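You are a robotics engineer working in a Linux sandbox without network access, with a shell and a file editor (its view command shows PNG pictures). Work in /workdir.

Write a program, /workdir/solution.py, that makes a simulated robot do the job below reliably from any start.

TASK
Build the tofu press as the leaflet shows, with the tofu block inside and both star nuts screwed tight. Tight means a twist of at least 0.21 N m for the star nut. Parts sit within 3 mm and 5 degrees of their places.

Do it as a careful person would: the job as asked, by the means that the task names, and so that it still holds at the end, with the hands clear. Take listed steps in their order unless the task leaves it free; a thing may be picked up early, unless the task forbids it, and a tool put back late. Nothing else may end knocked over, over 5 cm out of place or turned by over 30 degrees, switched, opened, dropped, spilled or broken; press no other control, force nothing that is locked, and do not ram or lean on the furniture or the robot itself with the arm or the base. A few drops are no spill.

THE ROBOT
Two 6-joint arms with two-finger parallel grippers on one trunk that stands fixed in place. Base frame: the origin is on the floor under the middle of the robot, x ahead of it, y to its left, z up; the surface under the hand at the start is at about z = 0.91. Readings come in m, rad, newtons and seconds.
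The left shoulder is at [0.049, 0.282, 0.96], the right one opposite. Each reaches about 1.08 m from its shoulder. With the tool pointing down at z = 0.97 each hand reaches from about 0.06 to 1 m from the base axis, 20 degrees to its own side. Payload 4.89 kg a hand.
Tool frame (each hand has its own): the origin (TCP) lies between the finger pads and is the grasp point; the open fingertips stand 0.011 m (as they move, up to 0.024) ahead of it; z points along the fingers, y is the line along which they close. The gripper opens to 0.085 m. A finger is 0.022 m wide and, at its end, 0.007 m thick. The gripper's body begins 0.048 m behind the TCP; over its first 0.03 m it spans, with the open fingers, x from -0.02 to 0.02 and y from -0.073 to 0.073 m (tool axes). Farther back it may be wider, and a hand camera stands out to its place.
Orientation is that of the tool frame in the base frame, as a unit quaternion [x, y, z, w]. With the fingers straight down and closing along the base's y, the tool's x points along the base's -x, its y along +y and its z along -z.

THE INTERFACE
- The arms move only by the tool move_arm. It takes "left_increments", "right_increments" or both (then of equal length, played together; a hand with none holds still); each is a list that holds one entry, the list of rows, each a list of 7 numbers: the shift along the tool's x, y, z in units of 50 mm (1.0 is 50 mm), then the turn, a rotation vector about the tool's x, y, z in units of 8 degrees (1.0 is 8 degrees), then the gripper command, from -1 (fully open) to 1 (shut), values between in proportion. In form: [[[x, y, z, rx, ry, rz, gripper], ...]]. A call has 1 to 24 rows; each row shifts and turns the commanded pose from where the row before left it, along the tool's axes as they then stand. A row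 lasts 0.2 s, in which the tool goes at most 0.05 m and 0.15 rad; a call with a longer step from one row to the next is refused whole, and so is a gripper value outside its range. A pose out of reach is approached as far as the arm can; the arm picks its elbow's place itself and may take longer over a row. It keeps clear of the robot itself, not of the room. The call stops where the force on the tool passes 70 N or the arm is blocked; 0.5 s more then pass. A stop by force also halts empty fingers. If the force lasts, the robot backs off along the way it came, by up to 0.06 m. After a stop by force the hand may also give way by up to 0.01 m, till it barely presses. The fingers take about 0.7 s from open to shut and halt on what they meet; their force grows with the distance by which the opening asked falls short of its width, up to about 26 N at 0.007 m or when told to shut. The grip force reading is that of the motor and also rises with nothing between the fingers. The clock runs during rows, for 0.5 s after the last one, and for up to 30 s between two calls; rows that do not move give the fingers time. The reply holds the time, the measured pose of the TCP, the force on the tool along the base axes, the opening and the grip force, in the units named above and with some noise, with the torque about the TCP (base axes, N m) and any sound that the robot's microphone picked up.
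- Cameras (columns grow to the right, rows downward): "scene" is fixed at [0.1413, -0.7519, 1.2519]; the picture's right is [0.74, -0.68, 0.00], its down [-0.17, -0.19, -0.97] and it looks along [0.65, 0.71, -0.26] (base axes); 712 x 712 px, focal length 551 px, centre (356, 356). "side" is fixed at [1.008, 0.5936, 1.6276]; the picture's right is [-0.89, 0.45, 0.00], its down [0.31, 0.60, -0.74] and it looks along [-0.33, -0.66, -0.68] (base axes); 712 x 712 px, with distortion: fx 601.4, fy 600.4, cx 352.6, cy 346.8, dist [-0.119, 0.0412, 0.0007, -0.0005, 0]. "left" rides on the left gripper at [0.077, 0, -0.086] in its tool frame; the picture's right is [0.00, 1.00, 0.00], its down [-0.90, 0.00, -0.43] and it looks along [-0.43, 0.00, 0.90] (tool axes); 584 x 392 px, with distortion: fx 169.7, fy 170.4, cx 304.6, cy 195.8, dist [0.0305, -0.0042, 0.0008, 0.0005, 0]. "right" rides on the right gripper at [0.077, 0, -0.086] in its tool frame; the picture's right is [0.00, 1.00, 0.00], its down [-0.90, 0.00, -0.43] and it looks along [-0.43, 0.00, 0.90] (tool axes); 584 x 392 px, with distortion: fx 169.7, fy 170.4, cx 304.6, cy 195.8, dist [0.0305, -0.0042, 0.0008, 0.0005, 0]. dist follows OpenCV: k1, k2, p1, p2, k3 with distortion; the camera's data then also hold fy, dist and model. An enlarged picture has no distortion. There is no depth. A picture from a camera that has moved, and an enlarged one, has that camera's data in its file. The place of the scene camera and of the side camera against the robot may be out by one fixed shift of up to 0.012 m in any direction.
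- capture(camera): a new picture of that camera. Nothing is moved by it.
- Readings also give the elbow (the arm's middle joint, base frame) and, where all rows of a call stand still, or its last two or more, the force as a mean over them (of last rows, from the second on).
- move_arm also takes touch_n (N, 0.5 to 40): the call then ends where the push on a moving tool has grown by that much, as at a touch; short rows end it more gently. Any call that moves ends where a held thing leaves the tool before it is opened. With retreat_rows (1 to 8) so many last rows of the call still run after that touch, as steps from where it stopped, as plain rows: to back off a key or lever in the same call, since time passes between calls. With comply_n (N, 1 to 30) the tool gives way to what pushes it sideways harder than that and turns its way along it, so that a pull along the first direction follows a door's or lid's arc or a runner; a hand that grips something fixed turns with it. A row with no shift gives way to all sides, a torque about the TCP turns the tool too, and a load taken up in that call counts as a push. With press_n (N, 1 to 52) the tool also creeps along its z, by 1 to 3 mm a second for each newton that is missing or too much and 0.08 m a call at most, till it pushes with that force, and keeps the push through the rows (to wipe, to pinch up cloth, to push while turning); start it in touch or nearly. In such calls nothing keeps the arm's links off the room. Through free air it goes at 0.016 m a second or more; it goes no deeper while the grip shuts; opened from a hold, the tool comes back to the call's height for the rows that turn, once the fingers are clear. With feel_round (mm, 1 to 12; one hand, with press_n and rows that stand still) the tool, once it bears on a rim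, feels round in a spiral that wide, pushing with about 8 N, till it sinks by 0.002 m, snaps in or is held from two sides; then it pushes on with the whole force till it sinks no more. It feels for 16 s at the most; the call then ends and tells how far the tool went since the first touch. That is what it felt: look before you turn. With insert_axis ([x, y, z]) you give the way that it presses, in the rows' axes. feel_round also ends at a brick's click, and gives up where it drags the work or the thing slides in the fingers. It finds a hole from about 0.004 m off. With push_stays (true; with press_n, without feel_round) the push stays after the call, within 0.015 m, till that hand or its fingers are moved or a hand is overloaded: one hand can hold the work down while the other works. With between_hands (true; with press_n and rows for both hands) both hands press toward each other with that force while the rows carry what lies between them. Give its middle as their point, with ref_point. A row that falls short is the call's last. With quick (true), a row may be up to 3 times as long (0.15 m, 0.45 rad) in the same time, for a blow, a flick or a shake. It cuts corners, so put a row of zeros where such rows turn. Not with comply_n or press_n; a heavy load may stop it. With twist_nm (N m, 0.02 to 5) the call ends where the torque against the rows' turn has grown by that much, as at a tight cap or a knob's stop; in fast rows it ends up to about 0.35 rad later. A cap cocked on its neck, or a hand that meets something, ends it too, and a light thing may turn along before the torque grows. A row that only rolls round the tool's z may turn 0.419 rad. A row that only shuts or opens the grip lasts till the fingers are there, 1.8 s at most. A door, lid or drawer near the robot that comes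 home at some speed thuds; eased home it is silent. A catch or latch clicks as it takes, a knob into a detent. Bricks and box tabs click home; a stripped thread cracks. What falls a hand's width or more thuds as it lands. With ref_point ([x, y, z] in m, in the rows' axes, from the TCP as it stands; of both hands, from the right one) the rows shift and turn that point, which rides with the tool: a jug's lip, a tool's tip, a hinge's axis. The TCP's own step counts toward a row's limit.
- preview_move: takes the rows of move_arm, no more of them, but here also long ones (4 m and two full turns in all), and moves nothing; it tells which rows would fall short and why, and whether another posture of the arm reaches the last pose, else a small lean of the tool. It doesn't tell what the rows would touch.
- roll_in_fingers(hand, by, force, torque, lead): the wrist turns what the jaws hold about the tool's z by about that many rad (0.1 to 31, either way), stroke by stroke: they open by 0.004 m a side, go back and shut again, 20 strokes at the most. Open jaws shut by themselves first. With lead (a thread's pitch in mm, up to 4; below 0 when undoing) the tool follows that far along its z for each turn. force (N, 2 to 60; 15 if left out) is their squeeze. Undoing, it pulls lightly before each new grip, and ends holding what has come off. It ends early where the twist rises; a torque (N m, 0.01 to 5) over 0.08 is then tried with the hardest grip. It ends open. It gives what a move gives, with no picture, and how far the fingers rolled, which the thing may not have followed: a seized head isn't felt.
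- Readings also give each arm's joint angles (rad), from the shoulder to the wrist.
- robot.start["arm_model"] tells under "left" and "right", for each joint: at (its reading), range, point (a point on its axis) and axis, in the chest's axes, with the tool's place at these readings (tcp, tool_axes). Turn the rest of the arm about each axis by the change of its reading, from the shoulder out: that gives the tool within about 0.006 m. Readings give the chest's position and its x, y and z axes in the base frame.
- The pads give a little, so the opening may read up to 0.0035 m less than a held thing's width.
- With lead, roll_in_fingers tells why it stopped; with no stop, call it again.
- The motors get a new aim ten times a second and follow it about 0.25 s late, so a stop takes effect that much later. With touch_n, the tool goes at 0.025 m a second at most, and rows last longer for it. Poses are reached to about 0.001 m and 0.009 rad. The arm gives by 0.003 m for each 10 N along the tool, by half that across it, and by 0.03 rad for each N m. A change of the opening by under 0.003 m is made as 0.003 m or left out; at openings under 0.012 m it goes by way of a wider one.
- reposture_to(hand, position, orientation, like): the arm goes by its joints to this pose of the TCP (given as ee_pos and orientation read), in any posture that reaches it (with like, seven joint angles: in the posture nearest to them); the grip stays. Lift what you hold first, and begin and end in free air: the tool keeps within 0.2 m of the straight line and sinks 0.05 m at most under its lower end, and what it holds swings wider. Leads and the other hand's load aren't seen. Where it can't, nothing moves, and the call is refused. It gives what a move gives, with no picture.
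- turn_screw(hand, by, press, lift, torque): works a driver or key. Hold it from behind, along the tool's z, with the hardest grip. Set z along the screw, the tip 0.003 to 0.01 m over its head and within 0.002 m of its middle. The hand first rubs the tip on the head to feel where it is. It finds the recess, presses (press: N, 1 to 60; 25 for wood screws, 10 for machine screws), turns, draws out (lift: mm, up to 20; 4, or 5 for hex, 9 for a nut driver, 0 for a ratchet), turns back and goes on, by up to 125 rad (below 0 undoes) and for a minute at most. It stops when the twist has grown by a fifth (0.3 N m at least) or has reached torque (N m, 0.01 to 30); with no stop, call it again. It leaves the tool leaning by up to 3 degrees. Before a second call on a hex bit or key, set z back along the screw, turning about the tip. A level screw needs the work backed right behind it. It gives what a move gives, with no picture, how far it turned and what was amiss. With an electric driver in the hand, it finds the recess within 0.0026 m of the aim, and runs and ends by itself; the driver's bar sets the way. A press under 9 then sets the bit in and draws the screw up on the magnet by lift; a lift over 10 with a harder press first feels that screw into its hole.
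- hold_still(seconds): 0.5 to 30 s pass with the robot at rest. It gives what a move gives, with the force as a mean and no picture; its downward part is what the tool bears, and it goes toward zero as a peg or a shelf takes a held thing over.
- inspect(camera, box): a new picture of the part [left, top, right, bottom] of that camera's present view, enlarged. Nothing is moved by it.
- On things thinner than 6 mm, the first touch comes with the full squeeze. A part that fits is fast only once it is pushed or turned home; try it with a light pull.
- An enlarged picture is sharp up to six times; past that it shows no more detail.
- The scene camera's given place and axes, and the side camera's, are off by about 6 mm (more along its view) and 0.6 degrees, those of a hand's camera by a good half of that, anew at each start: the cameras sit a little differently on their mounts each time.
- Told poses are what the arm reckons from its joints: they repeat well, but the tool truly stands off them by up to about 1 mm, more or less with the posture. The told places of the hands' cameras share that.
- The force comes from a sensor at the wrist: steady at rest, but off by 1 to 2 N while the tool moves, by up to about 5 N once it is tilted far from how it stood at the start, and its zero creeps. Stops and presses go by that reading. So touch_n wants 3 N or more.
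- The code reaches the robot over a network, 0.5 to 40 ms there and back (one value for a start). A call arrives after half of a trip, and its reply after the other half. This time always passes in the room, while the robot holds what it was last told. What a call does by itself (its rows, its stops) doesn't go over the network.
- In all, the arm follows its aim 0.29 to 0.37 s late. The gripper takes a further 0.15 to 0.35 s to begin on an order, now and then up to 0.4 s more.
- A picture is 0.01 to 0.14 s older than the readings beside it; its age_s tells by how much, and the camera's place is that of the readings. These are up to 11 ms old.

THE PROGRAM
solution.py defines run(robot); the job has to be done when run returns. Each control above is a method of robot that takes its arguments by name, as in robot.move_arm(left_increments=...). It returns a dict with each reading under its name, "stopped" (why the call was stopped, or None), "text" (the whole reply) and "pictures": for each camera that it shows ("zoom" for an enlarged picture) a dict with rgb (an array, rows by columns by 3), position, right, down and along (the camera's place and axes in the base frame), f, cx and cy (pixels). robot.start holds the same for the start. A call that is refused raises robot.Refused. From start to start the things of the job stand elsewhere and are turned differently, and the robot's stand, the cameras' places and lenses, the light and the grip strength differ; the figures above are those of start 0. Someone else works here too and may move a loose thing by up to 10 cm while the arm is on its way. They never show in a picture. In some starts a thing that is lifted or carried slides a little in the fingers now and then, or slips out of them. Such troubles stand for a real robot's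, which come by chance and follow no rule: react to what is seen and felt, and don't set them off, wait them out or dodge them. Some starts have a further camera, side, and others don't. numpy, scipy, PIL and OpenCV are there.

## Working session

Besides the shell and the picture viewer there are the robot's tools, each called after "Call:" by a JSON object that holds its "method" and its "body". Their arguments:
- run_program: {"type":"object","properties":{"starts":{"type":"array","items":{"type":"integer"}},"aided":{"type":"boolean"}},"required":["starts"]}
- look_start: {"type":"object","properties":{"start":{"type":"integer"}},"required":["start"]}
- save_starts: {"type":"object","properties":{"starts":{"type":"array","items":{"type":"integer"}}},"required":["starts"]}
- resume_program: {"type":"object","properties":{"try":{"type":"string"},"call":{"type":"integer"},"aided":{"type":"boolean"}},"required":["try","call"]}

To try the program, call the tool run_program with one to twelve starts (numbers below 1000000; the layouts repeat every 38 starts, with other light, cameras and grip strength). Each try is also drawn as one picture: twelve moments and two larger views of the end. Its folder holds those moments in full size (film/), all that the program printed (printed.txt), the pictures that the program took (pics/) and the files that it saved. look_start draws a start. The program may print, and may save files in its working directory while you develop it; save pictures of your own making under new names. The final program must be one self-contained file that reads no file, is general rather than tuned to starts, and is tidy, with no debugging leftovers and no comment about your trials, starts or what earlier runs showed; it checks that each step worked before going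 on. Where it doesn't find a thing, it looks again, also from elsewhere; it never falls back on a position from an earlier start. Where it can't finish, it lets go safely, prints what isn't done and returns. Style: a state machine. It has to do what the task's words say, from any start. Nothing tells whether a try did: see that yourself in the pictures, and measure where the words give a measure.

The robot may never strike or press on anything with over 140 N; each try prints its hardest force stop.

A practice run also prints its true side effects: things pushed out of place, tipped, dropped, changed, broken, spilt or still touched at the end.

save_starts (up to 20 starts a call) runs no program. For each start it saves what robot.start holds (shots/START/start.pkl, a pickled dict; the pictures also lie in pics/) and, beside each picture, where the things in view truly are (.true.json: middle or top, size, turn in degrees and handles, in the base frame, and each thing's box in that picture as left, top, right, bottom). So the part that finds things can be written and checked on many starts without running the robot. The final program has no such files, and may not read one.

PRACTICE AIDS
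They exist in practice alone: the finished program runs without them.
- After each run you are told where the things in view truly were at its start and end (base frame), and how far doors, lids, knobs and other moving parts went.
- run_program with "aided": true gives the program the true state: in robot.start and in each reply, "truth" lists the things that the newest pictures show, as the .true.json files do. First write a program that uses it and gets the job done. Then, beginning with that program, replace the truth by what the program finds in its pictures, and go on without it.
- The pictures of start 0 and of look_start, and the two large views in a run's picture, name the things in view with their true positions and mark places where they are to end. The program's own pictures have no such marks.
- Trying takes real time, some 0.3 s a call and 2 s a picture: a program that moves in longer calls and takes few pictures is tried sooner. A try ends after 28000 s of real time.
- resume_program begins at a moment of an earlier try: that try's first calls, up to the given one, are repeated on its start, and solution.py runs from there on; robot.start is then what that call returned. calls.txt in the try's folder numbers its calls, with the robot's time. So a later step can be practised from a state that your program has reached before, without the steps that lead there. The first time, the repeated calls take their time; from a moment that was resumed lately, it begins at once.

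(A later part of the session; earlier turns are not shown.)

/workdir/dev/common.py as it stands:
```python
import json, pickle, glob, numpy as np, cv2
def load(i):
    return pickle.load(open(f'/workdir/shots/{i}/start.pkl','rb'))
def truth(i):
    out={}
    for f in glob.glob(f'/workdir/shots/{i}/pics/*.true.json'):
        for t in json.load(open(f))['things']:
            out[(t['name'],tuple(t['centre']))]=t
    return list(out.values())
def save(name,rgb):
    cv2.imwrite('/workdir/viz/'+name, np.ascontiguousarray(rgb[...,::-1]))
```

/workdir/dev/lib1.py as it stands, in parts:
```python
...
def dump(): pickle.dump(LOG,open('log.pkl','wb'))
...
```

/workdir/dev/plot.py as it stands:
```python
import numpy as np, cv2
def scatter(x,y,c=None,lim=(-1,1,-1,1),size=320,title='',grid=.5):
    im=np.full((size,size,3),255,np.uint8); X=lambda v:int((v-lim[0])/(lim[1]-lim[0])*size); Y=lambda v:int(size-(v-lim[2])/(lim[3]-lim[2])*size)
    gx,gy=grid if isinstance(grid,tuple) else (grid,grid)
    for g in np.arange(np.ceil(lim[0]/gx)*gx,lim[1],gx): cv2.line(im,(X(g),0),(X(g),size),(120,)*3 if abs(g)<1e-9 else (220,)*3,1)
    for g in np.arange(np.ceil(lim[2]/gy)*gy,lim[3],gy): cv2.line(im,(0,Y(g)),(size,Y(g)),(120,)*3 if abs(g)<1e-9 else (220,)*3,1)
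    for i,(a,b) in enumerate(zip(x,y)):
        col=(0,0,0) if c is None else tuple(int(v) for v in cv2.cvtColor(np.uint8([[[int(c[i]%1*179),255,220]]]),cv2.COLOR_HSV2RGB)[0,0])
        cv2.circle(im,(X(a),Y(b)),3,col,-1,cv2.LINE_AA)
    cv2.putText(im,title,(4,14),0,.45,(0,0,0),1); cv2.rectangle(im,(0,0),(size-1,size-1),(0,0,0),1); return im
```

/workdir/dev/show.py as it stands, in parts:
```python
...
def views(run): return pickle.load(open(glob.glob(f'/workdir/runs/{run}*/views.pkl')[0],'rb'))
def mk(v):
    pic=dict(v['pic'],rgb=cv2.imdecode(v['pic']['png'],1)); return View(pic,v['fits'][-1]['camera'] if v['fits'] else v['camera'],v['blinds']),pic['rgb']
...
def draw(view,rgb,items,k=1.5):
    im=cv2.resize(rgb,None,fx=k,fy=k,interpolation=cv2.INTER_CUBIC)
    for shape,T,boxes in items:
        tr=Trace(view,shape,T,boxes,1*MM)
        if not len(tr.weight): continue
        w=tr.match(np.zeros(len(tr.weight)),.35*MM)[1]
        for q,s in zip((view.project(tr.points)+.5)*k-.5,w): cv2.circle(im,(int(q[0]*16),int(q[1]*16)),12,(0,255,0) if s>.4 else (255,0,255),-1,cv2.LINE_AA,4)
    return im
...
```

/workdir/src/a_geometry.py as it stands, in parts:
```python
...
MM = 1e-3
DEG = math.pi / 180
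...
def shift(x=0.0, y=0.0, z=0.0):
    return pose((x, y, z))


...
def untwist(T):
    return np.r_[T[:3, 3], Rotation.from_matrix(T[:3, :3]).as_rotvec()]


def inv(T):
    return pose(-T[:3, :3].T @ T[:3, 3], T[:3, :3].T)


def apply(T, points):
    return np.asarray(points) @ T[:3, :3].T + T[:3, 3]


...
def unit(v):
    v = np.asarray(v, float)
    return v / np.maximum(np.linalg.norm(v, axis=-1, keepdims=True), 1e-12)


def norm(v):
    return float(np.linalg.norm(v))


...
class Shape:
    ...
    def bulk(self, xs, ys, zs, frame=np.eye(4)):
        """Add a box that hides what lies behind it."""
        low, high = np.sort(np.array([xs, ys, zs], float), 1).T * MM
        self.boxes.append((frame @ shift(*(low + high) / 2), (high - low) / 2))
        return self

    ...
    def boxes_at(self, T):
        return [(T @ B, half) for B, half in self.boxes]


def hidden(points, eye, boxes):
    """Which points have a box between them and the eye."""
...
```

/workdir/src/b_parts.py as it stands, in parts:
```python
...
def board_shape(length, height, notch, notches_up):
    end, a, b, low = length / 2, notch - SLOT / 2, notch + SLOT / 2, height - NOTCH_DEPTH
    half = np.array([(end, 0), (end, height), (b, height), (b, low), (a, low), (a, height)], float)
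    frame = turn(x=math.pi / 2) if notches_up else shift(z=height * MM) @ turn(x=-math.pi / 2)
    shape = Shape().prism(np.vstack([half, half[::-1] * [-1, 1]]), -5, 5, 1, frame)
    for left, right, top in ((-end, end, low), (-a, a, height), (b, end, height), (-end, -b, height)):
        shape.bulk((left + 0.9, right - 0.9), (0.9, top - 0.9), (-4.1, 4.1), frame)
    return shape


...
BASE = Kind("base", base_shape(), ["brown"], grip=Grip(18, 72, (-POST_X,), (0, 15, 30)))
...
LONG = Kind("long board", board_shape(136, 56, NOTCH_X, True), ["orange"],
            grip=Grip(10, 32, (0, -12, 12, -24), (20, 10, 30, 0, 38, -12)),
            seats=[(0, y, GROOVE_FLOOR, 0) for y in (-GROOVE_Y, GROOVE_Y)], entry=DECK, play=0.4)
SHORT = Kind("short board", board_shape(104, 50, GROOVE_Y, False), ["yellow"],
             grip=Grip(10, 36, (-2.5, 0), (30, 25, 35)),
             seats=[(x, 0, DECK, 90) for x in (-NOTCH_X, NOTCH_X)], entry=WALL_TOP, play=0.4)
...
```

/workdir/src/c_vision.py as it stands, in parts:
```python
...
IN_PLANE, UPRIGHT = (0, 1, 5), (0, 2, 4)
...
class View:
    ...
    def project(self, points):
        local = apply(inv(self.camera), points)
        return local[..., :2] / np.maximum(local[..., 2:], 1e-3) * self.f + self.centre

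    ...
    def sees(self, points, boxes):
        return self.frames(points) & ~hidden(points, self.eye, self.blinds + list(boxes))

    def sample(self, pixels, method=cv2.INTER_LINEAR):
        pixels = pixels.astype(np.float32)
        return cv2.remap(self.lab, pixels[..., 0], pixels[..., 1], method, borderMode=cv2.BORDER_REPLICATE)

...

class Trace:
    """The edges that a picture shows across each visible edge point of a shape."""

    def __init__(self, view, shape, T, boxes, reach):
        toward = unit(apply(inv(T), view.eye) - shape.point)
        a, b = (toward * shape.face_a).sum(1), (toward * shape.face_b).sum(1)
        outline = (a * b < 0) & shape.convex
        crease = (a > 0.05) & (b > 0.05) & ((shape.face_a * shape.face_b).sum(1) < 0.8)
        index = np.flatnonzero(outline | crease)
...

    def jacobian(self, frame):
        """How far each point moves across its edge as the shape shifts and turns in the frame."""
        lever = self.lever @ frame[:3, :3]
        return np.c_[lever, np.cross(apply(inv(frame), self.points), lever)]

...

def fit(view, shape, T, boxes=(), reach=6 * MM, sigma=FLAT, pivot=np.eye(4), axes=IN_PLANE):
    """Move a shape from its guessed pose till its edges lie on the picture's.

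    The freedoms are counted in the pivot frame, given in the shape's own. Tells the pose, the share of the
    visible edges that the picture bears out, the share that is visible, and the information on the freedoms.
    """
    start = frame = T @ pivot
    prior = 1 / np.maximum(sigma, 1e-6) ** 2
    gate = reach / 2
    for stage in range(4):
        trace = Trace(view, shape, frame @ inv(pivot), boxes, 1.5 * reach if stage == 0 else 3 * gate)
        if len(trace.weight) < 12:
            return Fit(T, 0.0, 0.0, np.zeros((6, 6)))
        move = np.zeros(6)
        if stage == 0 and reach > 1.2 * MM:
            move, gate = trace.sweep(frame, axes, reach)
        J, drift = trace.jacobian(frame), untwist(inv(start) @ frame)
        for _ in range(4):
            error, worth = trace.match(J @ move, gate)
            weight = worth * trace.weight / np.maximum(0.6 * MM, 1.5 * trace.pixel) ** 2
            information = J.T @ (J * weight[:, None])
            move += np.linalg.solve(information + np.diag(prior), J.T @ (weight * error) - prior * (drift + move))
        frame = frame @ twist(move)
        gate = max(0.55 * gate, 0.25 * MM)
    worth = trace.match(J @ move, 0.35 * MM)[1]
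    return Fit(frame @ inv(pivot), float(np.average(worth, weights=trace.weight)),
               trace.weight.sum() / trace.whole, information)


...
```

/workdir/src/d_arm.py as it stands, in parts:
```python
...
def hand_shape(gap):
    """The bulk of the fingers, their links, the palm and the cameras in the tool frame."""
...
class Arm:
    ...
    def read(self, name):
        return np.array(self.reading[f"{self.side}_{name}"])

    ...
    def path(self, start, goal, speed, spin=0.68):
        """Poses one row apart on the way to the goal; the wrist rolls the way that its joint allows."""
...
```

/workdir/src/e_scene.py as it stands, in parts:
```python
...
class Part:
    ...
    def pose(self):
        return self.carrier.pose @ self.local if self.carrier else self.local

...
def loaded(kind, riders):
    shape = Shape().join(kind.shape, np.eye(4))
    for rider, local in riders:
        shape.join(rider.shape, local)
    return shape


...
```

View /workdir/viz/m.png

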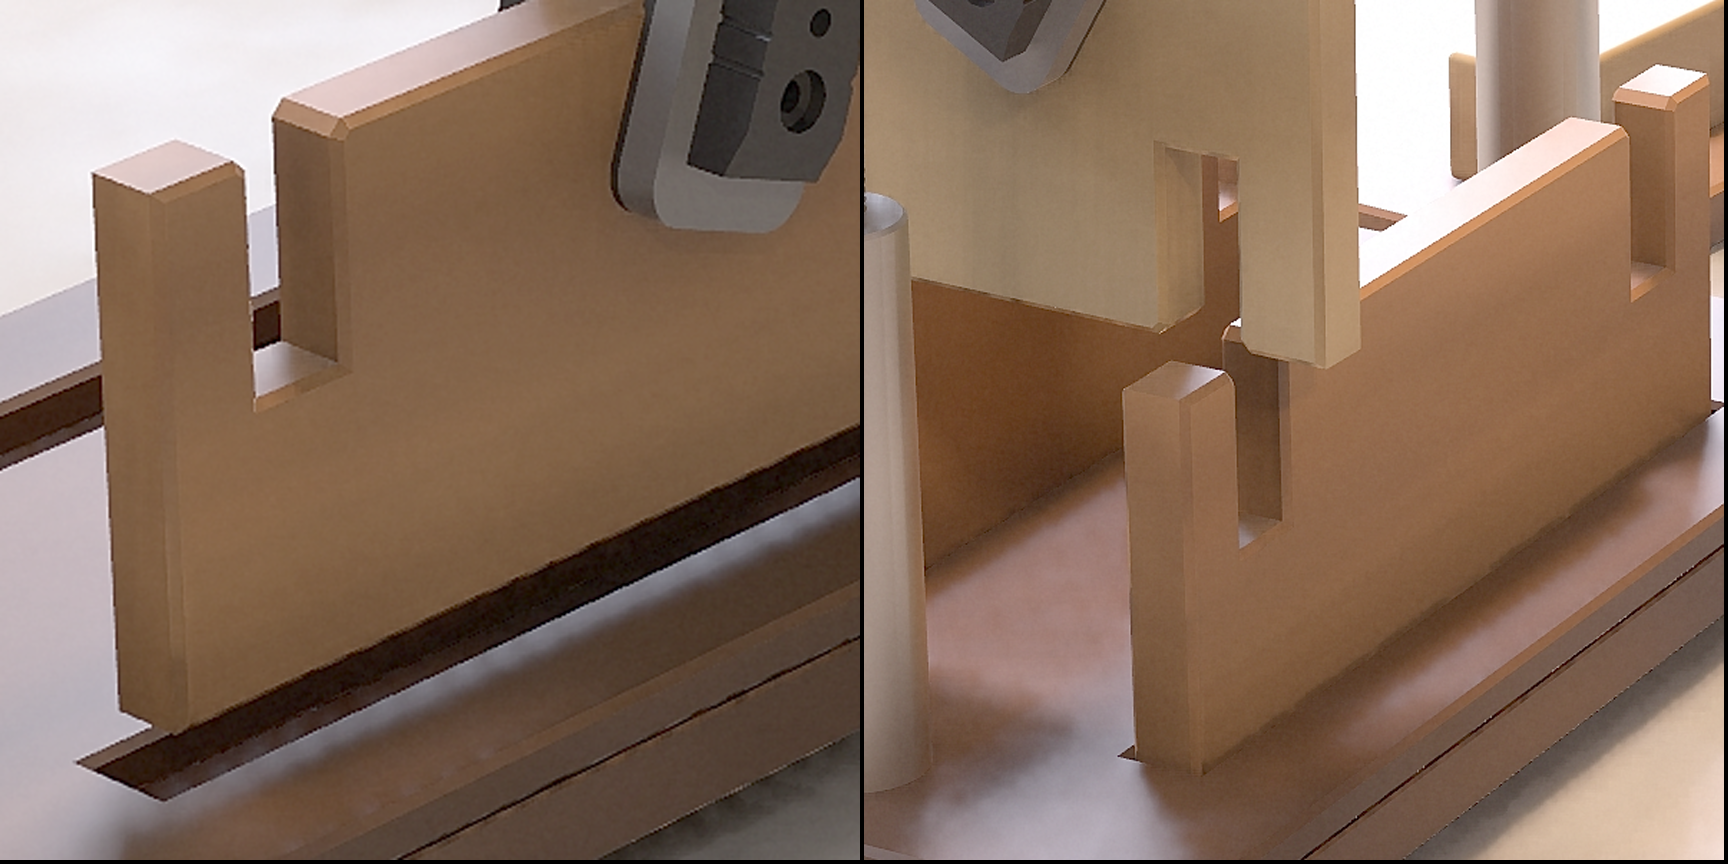

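```bash
cd /workdir; python3 - <<'E'
p='src/b_parts.py'; s=open(p).read()
s=s.replace("""    half = np.array([(end, 0), (end, height), (b, height), (b, low), (a, low), (a, height)], float)
""","""    half = np.array([(end, 0), (end, height), (b + 1.2, height), (b, height - 1.2), (b, low),
                     (a, low), (a, height - 1.2), (a - 1.2, height)])
""")
s=s.replace("shape.bulk((left + 0.9, right - 0.9), (0.9, top - 0.9), (-4.1, 4.1), frame)","shape.bulk((left + 0.9, right - 0.9), (0.9, top - 1), (-4.1, 4.1), frame)")
open(p,'w').write(s)
p='src/c_vision.py'; s=open(p).read()
old=s[s.index("class Trace:"):s.index("    def jacobian(self, frame):")]
new='''def edges_across(view, pixels, along, across, width):
    """The places and strengths of the strongest edges on a line across each pixel."""
    steps = np.arange(-2 * width, 2 * width + 1) / 2
    line = pixels[:, None] + steps[:, None] * across[:, None]
    profile = sum(view.sample(line + k * along[:, None], cv2.INTER_CUBIC) for k in (-0.4, -0.2, 0, 0.2, 0.4)) / 5
    slope = np.linalg.norm(profile[:, 2:] - profile[:, :-2], axis=2)
    slope *= 50 / np.clip(profile[:, 1:-1, 0], 25, 50)
    before, middle, after = slope[:, :-2], slope[:, 1:-1], slope[:, 2:]
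    peak = middle * ((middle > before) & (middle >= after) & (middle > 0.8))
    place = steps[2:-2] + 0.25 * (before - after) / np.minimum(before - 2 * middle + after, -1e-6)
    best = np.argsort(-peak, axis=1)[:, :max(4, width // 3)]
    peak = np.take_along_axis(peak, best, 1)
    return np.take_along_axis(place, best, 1), peak ** 2 / (peak ** 2 + 2.5 ** 2)


class Trace:
    """The edges that some views show across each visible edge point of a shape."""

    def __init__(self, views, shape, T, boxes, reach):
        self.whole = 0.0
        found = [self._follow(view, shape, T, boxes, reach) for view in views]
        self.points, self.weight, self.pixel, self.lever = (np.concatenate([f[k] for f in found]) for k in range(4))
        peaks = max(f[4].shape[1] for f in found)
        self.offset, self.strength = (np.vstack([np.pad(f[k], ((0, 0), (0, peaks - f[k].shape[1]))) for f in found])
                                      for k in (4, 5))

    def _follow(self, view, shape, T, boxes, reach):
        toward = unit(apply(inv(T), view.eye) - shape.point)
        a, b = (toward * shape.face_a).sum(1), (toward * shape.face_b).sum(1)
        outline = (a * b < 0) & shape.convex
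        crease = (a > 0.05) & (b > 0.05) & ((shape.face_a * shape.face_b).sum(1) < 0.8)
        index = np.flatnonzero(outline | crease)
        index = index[~hidden(apply(T, shape.point[index]), view.eye, shape.boxes_at(T))]
        weight = np.where(outline, 1.0, 0.4) * shape.span / (2.5 * MM)
        self.whole += weight[index].sum()
        index = index[view.sees(apply(T, shape.point[index]), boxes)]
        points = apply(T, shape.point[index])
        pixels, local = view.project(points), apply(inv(view.camera), points)
        along = view.project(points + shape.tangent[index] @ T[:3, :3].T * MM) - pixels
        across = unit(along)[:, ::-1] * [1, -1]
        pixel = local[:, 2] / view.f
        lever = np.c_[across, -(across * local[:, :2]).sum(1) / local[:, 2]] @ view.camera[:3, :3].T
        place = strength = np.zeros((0, 1))
        if len(index):
            along = unit(along) * np.maximum(np.linalg.norm(along, axis=1) * shape.span[index] / MM, 3)[:, None]
            place, strength = edges_across(view, pixels, along, across, min(int(reach / np.median(pixel)) + 5, 150))
        return points, weight[index], pixel, lever, place * pixel[:, None], strength

'''
s=s.replace(old,new)
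s=s.replace("def fit(view, shape, T,","def fit(views, shape, T,").replace("trace = Trace(view, shape, frame","trace = Trace(views, shape, frame").replace("lie on the picture's.","lie on those of the views.").replace("that the picture bears out","that the views bear out")
open(p,'w').write(s)
E
sed -i 's/tr=Trace(view,/tr=Trace([view],/' dev/show.py
cat > dev/x2d.py <<'E'
import sys,time; sys.path[:0]=['/workdir/src','/workdir/dev']
from show import *
from e_scene import *
from plot import scatter
KIND={k.name:k for k in(LONG,SHORT)}
NEAR = np.array([3 * MM, 3 * MM, 1 * MM, 0.1 * DEG, 0.1 * DEG, 2 * DEG])
SLID = np.array([6 * MM, 1 * MM, 6 * MM, 0.3 * DEG, 5 * DEG, 0.4 * DEG])
def align(view,shape,B,boxes,reach,sigma):
    pivot=pose((0,0,.03),(inv(B)@view.camera)[:3,:3])
    r=fit([view],shape,B,boxes,reach,sigma,pivot)
    view.camera=B@inv(r.pose)@view.camera; return r
OUT={}
for run in sys.argv[1:]:
    V=views('024_start'+run); D=pickle.load(open(f'/workdir/runs/024_start{run}/data.pkl','rb')); cam=None; step=None; out=[]
    for d in D:
        kind=KIND[d['kind']]; hv,hrgb=mk(V[d['hand']]); sv,srgb=mk(V[d['scene']]); t0=time.time()
        if d['step']!=step: local=d['local']; step=d['step']
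        tool=d['tool']; sv.blinds=hand_shape(d['gap']).boxes_at(tool)
        shape=loaded(BASE,[(KIND[n],l) for n,l in d['riders']]); pb=kind.shape.boxes_at(tool@local)
        B=fit([hv],shape,d['base'],pb,2*MM,NEAR).pose
        if cam is None:
            told=sv.camera; r=align(sv,shape,B,pb,25*MM,np.r_[[12*MM]*3,[.7*DEG]*3]); r=align(sv,shape,B,pb,3*MM,np.r_[[12*MM]*3,[.7*DEG]*3]); print(run,'first align',r.support,untwist(inv(told)@sv.camera)/U)
        else: sv.camera=cam; r=align(sv,shape,B,pb,2*MM,np.r_[[1.5*MM]*3,[.2*DEG]*3])
        cam=sv.camera
        pivot=shift(*inv(local)[:3,3]); bb=shape.boxes_at(B)
        fs=[fit([hv,sv],kind.shape,tool@local,bb,rr,SLID,pivot,UPRIGHT) for rr in (MM,10*MM)]
        f=fs[fs[1].support>fs[0].support+.02]; local=inv(tool)@f.pose
        rel=untwist(inv(B@d['seat'])@f.pose)/U
        print(run,step,d['k'],'sb %.2f'%r.support,'sup %.2f %.2f'%(fs[0].support,fs[1].support),'hand',untwist(inv(d['local'])@local)/U,'rel',rel,'ok' if d['ok'] else 'STUCK','%.1fs'%(time.time()-t0),flush=True)
        out.append((step,rel,d['ok'],d['after']))
    pickle.dump(out,open(f'/tmp/x2_{run}.pkl','wb'))
E
export OMP_NUM_THREADS=1; (python3 dev/x2d.py 25 33 9 > /tmp/a.txt 2>&1 &  python3 dev/x2d.py 31 28 22 > /tmp/b.txt 2>&1; wait); grep -E "^25|first" /tmp/a.txt | head -22 | sed 's/  */ /g';  grep -E "^31|first" /tmp/b.txt | awk 'NR<14 || /first/'| sed 's/  */ /g'
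cat > dev/x2e.py <<'E'
import sys,pickle; sys.path[:0]=['/workdir/dev']
from plot import *; from common import save
rows=[]
for step in range(4):
    row=[]
    for run in (22,25,28,31,33,9):
        D=[d for d in pickle.load(open(f'/tmp/x2_{run}.pkl','rb')) if d[0]==step]
        row.append(scatter([d[1][0] for d in D],[d[1][1] for d in D],[.33 if d[2] else 0 if abs(d[1][4])<1 else .8 for d in D],(-3,3,-3,3),290,f'{run} step {step}',1))
    rows.append(np.hstack(row))
save('m.png',np.vstack(rows))
E
python3 dev/x2e.py
```

```text
25 first align 0.8206400445346922 [-8.55 4.23 -3.15 0.01 -0.23 -0.45]
25 0 0 sb 0.82 sup 0.78 0.78 hand [ 0.11 -0.2 0.59 0.12 -0.3 -0.07] rel [-0.87 -0.45 11.38 0. -0.32 -0.12] ok 0.6s
25 0 1 sb 0.83 sup 0.76 0.76 hand [ 0.21 -0.21 0.47 0.05 -0.23 -0.03] rel [ 0.55 -2.05 11.09 0.04 -0.28 -0.08] STUCK 0.3s
25 0 2 sb 0.82 sup 0.77 0.78 hand [ 0.19 -0.35 0.38 0.03 -0.3 -0.21] rel [-0.96 -0.61 9.75 -0.05 -0.3 -0.11] STUCK 0.3s
25 0 3 sb 0.82 sup 0.77 0.77 hand [-0.05 -0.14 0.02 0.01 -0.24 -0.04] rel [-0.12 -0.51 9.7 -0. -0.28 -0.09] ok 0.3s
25 0 4 sb 0.82 sup 0.78 0.78 hand [-0.31 -0.57 0.46 0.01 -0.21 -0.13] rel [-2.35 -0.5 10.07 0.01 -0.23 -0.03] STUCK 0.3s
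25 0 5 sb 0.83 sup 0.76 0.76 hand [ 0.23 -0.24 0.29 0.04 -0.26 -0.06] rel [-0.72 -1.95 9.84 -0.06 -0.27 -0.1 ] STUCK 0.3s
25 0 6 sb 0.82 sup 0.78 0.78 hand [-0.15 -0.59 0.17 0.08 -0.2 -0.01] rel [ 2.8 -0.17 9.87 -0.03 -0.23 -0.06] STUCK 0.3s
25 0 7 sb 0.73 sup 0.43 0.64 hand [ 0.08 0.15 -7.6 0.21 -0.63 -0.09] rel [ 0.15 0.99 2.94 0.13 -0.63 -0. ] STUCK 0.3s
25 0 8 sb 0.83 sup 0.74 0.74 hand [-0.43 -0.28 -7.8 0.14 -0.28 -0.07] rel [-0.41 0.43 2.84 0.16 -0.57 -0.11] STUCK 0.3s
25 0 9 sb 0.85 sup 0.74 0.74 hand [-0.68 -0.04 -7.69 0.11 -0.17 -0.03] rel [-0.44 -0.34 2.48 0.3 -0.28 -0.1 ] STUCK 0.3s
25 0 10 sb 0.85 sup 0.74 0.74 hand [-0.35 -0.02 -7.94 0.07 -0.07 -0.2 ] rel [-0.31 0.02 1.34 -0.05 0.06 0.25] STUCK 0.3s
25 0 11 sb 0.85 sup 0.76 0.76 hand [-0.45 -0. -8.35 0.09 -0.15 -0.16] rel [-0.52 -0.14 1.62 -0.04 -0.04 -0.44] STUCK 0.2s
25 0 12 sb 0.83 sup 0.75 0.75 hand [-0.57 -0.13 -8.02 0.12 -0.18 -0.09] rel [-0.18 0.1 1.54 0.22 -0.37 0.06] STUCK 0.3s
25 0 13 sb 0.83 sup 0.73 0.73 hand [-0.42 0.06 -8.05 0.13 -0.25 -0.08] rel [-0.33 0.2 1.88 0.31 -0.22 0.06] STUCK 0.3s
25 0 14 sb 0.85 sup 0.77 0.77 hand [-0.46 -0.11 -8.14 0.07 -0.2 -0.04] rel [-0.42 0.07 1.5 0.18 -0.16 -0.37] STUCK 0.3s
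25 0 15 sb 0.86 sup 0.74 0.74 hand [-0.37 0.13 -7.81 0.11 -0.28 -0.08] rel [-0.05 -0.44 1.8 -0.08 -0.12 -0.12] STUCK 0.3s
25 0 16 sb 0.86 sup 0.75 0.75 hand [-0.61 -0.33 -8.04 0.13 -0.16 -0.05] rel [-0.48 -0.45 2.12 -0.03 -0.27 -0.12] STUCK 0.3s
25 0 17 sb 0.86 sup 0.75 0.75 hand [-0.69 -0.07 -8.34 0.15 -0.17 -0.04] rel [-0.3 -0.39 2.06 0. -0.29 -0.11] STUCK 0.3s
25 0 18 sb 0.83 sup 0.74 0.74 hand [-0.48 -0.1 -8.01 0.08 -0.26 -0.1 ] rel [-0.48 0.22 2.07 0.48 -0.3 -0. ] STUCK 0.2s
25 0 19 sb 0.83 sup 0.73 0.73 hand [-0.31 -0.2 -7.97 0.11 -0.33 -0.07] rel [-0.4 0.07 1.47 0.38 -0.33 -0.1 ] STUCK 0.3s
25 0 20 sb 0.84 sup 0.77 0.77 hand [-0.42 -0.16 -7.87 0.2 -0.25 -0.1 ] rel [-0.71 -0.29 4.89 0.02 0.13 -0.03] STUCK 0.3s
31 first align 0.7863825557521027 [ 2.99 6.42 1.33 0.45 -0.32 -0.01]
31 0 0 sb 0.79 sup 0.80 0.80 hand [ 0.11 -0.22 0.18 -0.08 0.05 -0.26] rel [ 2.46 -0.67 10.89 -0.28 -0.01 -0.54] STUCK 0.6s
31 0 1 sb 0.81 sup 0.81 0.81 hand [ 1.26 -0.34 0.37 -0.12 -1.71 -0.33] rel [ 1.91 -2.01 11.33 -0.34 -1.77 -0.61] STUCK 0.3s
31 0 2 sb 0.80 sup 0.81 0.81 hand [ 1.56 -0.22 0.7 0.1 -1.85 -0.23] rel [ 3.41 0.34 10.62 -0.11 -1.9 -0.29] ok 0.3s
31 0 3 sb 0.79 sup 0.81 0.81 hand [ 1.81 -0.3 0.38 0.09 -1.86 -0.25] rel [ 2.38 -0.52 10.61 -0.12 -1.93 -0.28] STUCK 0.3s
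31 0 4 sb 0.79 sup 0.82 0.82 hand [ 1.24 -0.14 0.44 0.03 -1.88 -0.26] rel [ 3.66 -0.49 10.78 -0.17 -1.95 -0.33] STUCK 0.3s
31 0 5 sb 0.79 sup 0.80 0.80 hand [ 1.04 -0.37 0.3 0.09 -2.01 -0.24] rel [ 2.89 -1.98 10.43 -0.21 -2.07 -0.76] STUCK 0.3s
31 0 6 sb 0.79 sup 0.78 0.78 hand [ 0.87 -0. 0.31 0.25 -2.11 -0.3 ] rel [ 0.71 0.11 10.71 0.09 -1.96 -0.48] ok 0.3s
31 0 7 sb 0.78 sup 0.82 0.82 hand [ 1.56 -0.22 0.44 0.14 -2.19 -0.36] rel [ 2.94 -1.06 10.7 0.02 -1.93 -0.54] STUCK 0.3s
31 0 8 sb 0.79 sup 0.82 0.82 hand [ 1.77 -0.29 0.19 0.19 -2.28 -0.42] rel [ 5.86 -0.15 11.25 0.08 -2.01 -0.67] STUCK 0.3s
31 0 9 sb 0.80 sup 0.81 0.81 hand [ 1.76 -0.12 0.49 0.09 -2.24 -0.36] rel [ 4.6 -1.11 11.43 -0.06 -2.08 -0.61] ok 0.3s
31 0 10 sb 0.79 sup 0.81 0.81 hand [ 1.68 -0.26 0.64 0.16 -2.31 -0.33] rel [ 4.68 0.05 10.91 -0.01 -2.17 -0.59] ok 0.3s
31 0 11 sb 0.79 sup 0.82 0.82 hand [ 1.44 -0.02 0.03 0.12 -2.31 -0.34] rel [ 4.39 -0.28 11.44 -0.03 -2.15 -0.55] STUCK 0.3s
28 first align 0.7932798975410679 [-0.35 10.48 1.73 -0.39 0.09 0.03]
22 first align 0.8004583857786096 [-5.34 7.38 -1.79 -0.01 -0.28 -0.42]
```

View /workdir/viz/m.png

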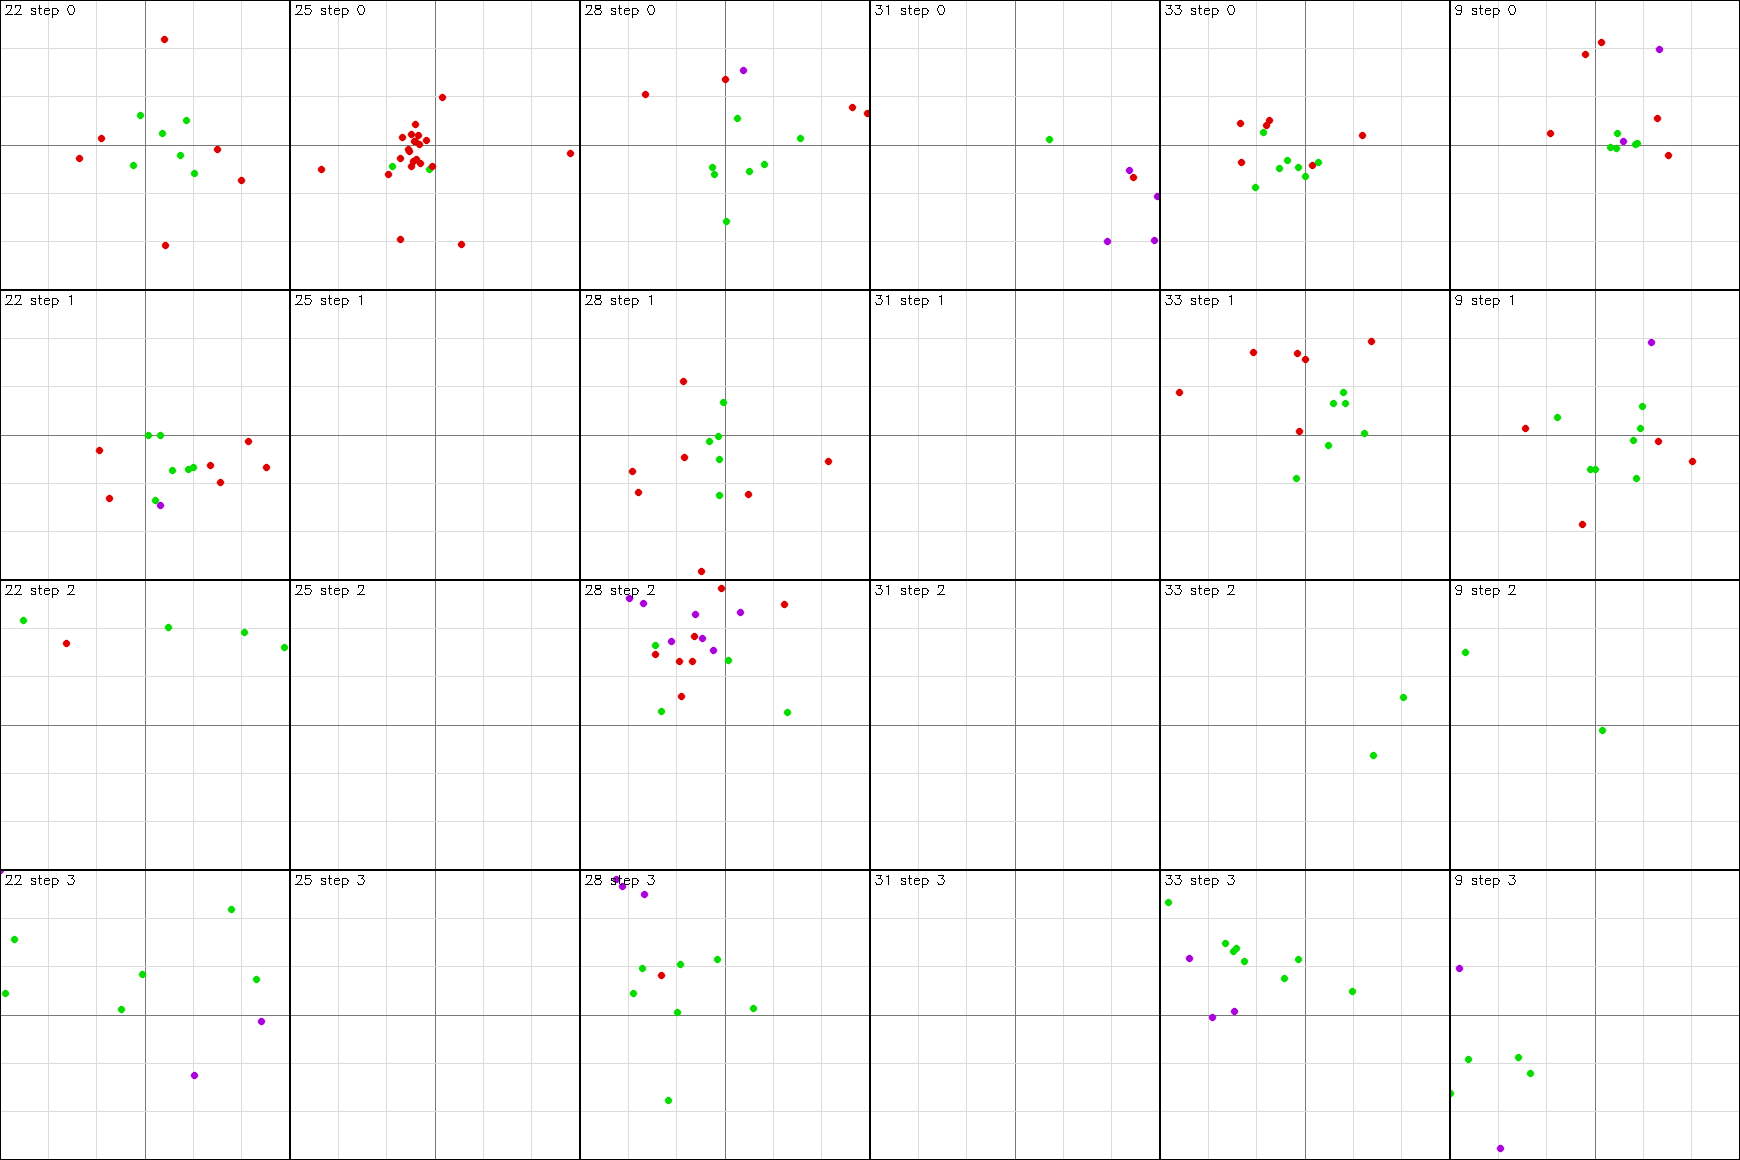

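```bash
cd /workdir && ls -la . src dev runs | head -120 && wc -l src/*.py
```

```text
.:
total 40
drwxr-xr-x  9 agent agent 4096 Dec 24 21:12 .
drwxr-xr-x 22 root  root  4096 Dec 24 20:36 ..
drwxr-xr-x  3 agent agent 4096 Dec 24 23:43 dev
drwxr-xr-x  2 agent agent 4096 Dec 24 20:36 pics
drwxr-xr-x 43 agent agent 4096 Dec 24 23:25 runs
drwxr-xr-x 40 agent agent 4096 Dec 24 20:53 shots
-rw-r--r--  1 agent agent   65 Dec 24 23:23 solution.py
drwxr-xr-x  3 agent agent 4096 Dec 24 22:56 src
drwxr-xr-x  3 agent agent 4096 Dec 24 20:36 start0
drwxr-xr-x  2 agent agent 4096 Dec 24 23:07 viz

dev:
total 176
drwxr-xr-x 3 agent agent  4096 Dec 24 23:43 .
drwxr-xr-x 9 agent agent  4096 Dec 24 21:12 ..
drwxr-xr-x 2 agent agent  4096 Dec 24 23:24 __pycache__
-rw-r--r-- 1 agent agent 10454 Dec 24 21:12 ba.py
-rw-r--r-- 1 agent agent  3327 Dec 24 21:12 ba1.pkl
-rw-r--r-- 1 agent agent  3603 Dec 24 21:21 ba2.pkl
-rw-r--r-- 1 agent agent   435 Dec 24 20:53 common.py
-rw-r--r-- 1 agent agent  1557 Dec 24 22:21 cstat.py
-rw-r--r-- 1 agent agent   903 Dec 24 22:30 hb.py
-rw-r--r-- 1 agent agent  5314 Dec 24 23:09 hooks.py
-rw-r--r-- 1 agent agent  2636 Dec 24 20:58 lib0.py
-rw-r--r-- 1 agent agent  2361 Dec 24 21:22 lib1.py
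-rw-r--r-- 1 agent agent   775 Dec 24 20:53 m1.py
-rw-r--r-- 1 agent agent   939 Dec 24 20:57 m2.py
-rw-r--r-- 1 agent agent   776 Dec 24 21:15 m3.py
-rw-r--r-- 1 agent agent  1085 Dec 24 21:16 m4.py
-rw-r--r-- 1 agent agent  1672 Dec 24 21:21 m5.py
-rw-r--r-- 1 agent agent   607 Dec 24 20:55 mont.py
-rw-r--r-- 1 agent agent   902 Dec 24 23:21 plot.py
-rw-r--r-- 1 agent agent  2015 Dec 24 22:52 pt.py
-rw-r--r-- 1 agent agent  1071 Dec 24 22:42 q.py
-rw-r--r-- 1 agent agent  1707 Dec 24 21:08 reach.py
-rw-r--r-- 1 agent agent  1034 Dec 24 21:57 reach2.py
-rw-r--r-- 1 agent agent  1405 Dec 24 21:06 rect.py
-rw-r--r-- 1 agent agent  1049 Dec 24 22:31 rk.py
-rw-r--r-- 1 agent agent  2013 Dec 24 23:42 show.py
-rw-r--r-- 1 agent agent    68 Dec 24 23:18 stub.py
-rw-r--r-- 1 agent agent  2182 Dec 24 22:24 vt.py
-rw-r--r-- 1 agent agent  1025 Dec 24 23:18 x1.py
-rw-r--r-- 1 agent agent   983 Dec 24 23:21 x1a.py
-rw-r--r-- 1 agent agent  1543 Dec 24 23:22 x1b.py
-rw-r--r-- 1 agent agent   670 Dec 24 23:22 x1c.py
-rw-r--r-- 1 agent agent  2499 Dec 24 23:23 x2.py
-rw-r--r-- 1 agent agent   580 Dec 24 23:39 x2a.py
-rw-r--r-- 1 agent agent   770 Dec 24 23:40 x2b.py
-rw-r--r-- 1 agent agent   525 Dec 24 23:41 x2c.py
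-rw-r--r-- 1 agent agent  1995 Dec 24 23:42 x2d.py
-rw-r--r-- 1 agent agent   481 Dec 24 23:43 x2e.py
-rw-r--r-- 1 agent agent   461 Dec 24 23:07 z1.py
-rw-r--r-- 1 agent agent   739 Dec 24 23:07 z2.py
-rw-r--r-- 1 agent agent   893 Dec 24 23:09 z3.py

runs:
total 172
drwxr-xr-x 43 agent agent 4096 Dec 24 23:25 .
drwxr-xr-x  9 agent agent 4096 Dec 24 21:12 ..
drwxr-xr-x  4 agent agent 4096 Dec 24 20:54 003_start0
drwxr-xr-x  4 agent agent 4096 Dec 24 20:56 004_start2
drwxr-xr-x  4 agent agent 4096 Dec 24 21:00 005_start33
drwxr-xr-x  4 agent agent 4096 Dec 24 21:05 006_start33
drwxr-xr-x  4 agent agent 4096 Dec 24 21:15 007_start33
drwxr-xr-x  4 agent agent 4096 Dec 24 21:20 008_start33
drwxr-xr-x  4 agent agent 4096 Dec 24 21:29 009_start33
drwxr-xr-x  4 agent agent 4096 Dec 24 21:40 010_start33
drwxr-xr-x  4 agent agent 4096 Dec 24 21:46 011_start33
drwxr-xr-x  4 agent agent 4096 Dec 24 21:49 012_start33
drwxr-xr-x  4 agent agent 4096 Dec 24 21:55 013_start33
drwxr-xr-x  4 agent agent 4096 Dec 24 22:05 014_start33
drwxr-xr-x  4 agent agent 4096 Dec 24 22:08 015_start33
drwxr-xr-x  4 agent agent 4096 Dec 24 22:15 016_start33
drwxr-xr-x  4 agent agent 4096 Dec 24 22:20 017_start0
drwxr-xr-x  4 agent agent 4096 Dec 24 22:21 017_start14
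drwxr-xr-x  4 agent agent 4096 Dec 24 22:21 017_start15
drwxr-xr-x  4 agent agent 4096 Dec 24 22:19 017_start18
drwxr-xr-x  4 agent agent 4096 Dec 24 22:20 017_start21
drwxr-xr-x  4 agent agent 4096 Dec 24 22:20 017_start28
drwxr-xr-x  4 agent agent 4096 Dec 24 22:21 017_start3
drwxr-xr-x  4 agent agent 4096 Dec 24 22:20 017_start30
drwxr-xr-x  4 agent agent 4096 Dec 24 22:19 017_start31
drwxr-xr-x  4 agent agent 4096 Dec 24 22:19 017_start37
drwxr-xr-x  4 agent agent 4096 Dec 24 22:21 017_start4
drwxr-xr-x  4 agent agent 4096 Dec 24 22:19 017_start8
drwxr-xr-x  4 agent agent 4096 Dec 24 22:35 018_start14
drwxr-xr-x  4 agent agent 4096 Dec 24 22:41 019_start14
drwxr-xr-x  4 agent agent 4096 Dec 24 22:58 020_start33
drwxr-xr-x  4 agent agent 4096 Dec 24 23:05 021_start33
drwxr-xr-x  4 agent agent 4096 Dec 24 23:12 022_start2
drwxr-xr-x  4 agent agent 4096 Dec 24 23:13 022_start28
drwxr-xr-x  4 agent agent 4096 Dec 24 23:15 022_start33
drwxr-xr-x  4 agent agent 4096 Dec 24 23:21 023_start14
drwxr-xr-x  4 agent agent 4096 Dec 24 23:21 023_start33
drwxr-xr-x  4 agent agent 4096 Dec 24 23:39 024_start22
drwxr-xr-x  4 agent agent 4096 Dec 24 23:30 024_start25
drwxr-xr-x  4 agent agent 4096 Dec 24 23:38 024_start28
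drwxr-xr-x  4 agent agent 4096 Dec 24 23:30 024_start31
drwxr-xr-x  4 agent agent 4096 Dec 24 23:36 024_start33
drwxr-xr-x  4 agent agent 4096 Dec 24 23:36 024_start9

src:
total 92
drwxr-xr-x 3 agent agent  4096 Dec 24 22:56 .
drwxr-xr-x 9 agent agent  4096 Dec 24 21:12 ..
drwxr-xr-x 2 agent agent  4096 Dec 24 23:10 __pycache__
-rw-r--r-- 1 agent agent  6920 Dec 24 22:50 a_geometry.py
-rw-r--r-- 1 agent agent  6087 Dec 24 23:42 b_parts.py
-rw-r--r-- 1 agent agent 12177 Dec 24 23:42 c_vision.py
-rw-r--r-- 1 agent agent 10359 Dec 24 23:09 d_arm.py
-rw-r--r-- 1 agent agent  8440 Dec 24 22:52 e_scene.py
-rw-r--r-- 1 agent agent  8125 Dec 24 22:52 f_plan.py
-rw-r--r-- 1 agent agent 16865 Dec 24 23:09 g_job.py
  193 src/a_geometry.py
  119 src/b_parts.py
  221 src/c_vision.py
  222 src/d_arm.py
  182 src/e_scene.py
  149 src/f_plan.py
  358 src/g_job.py
 1444 total
```

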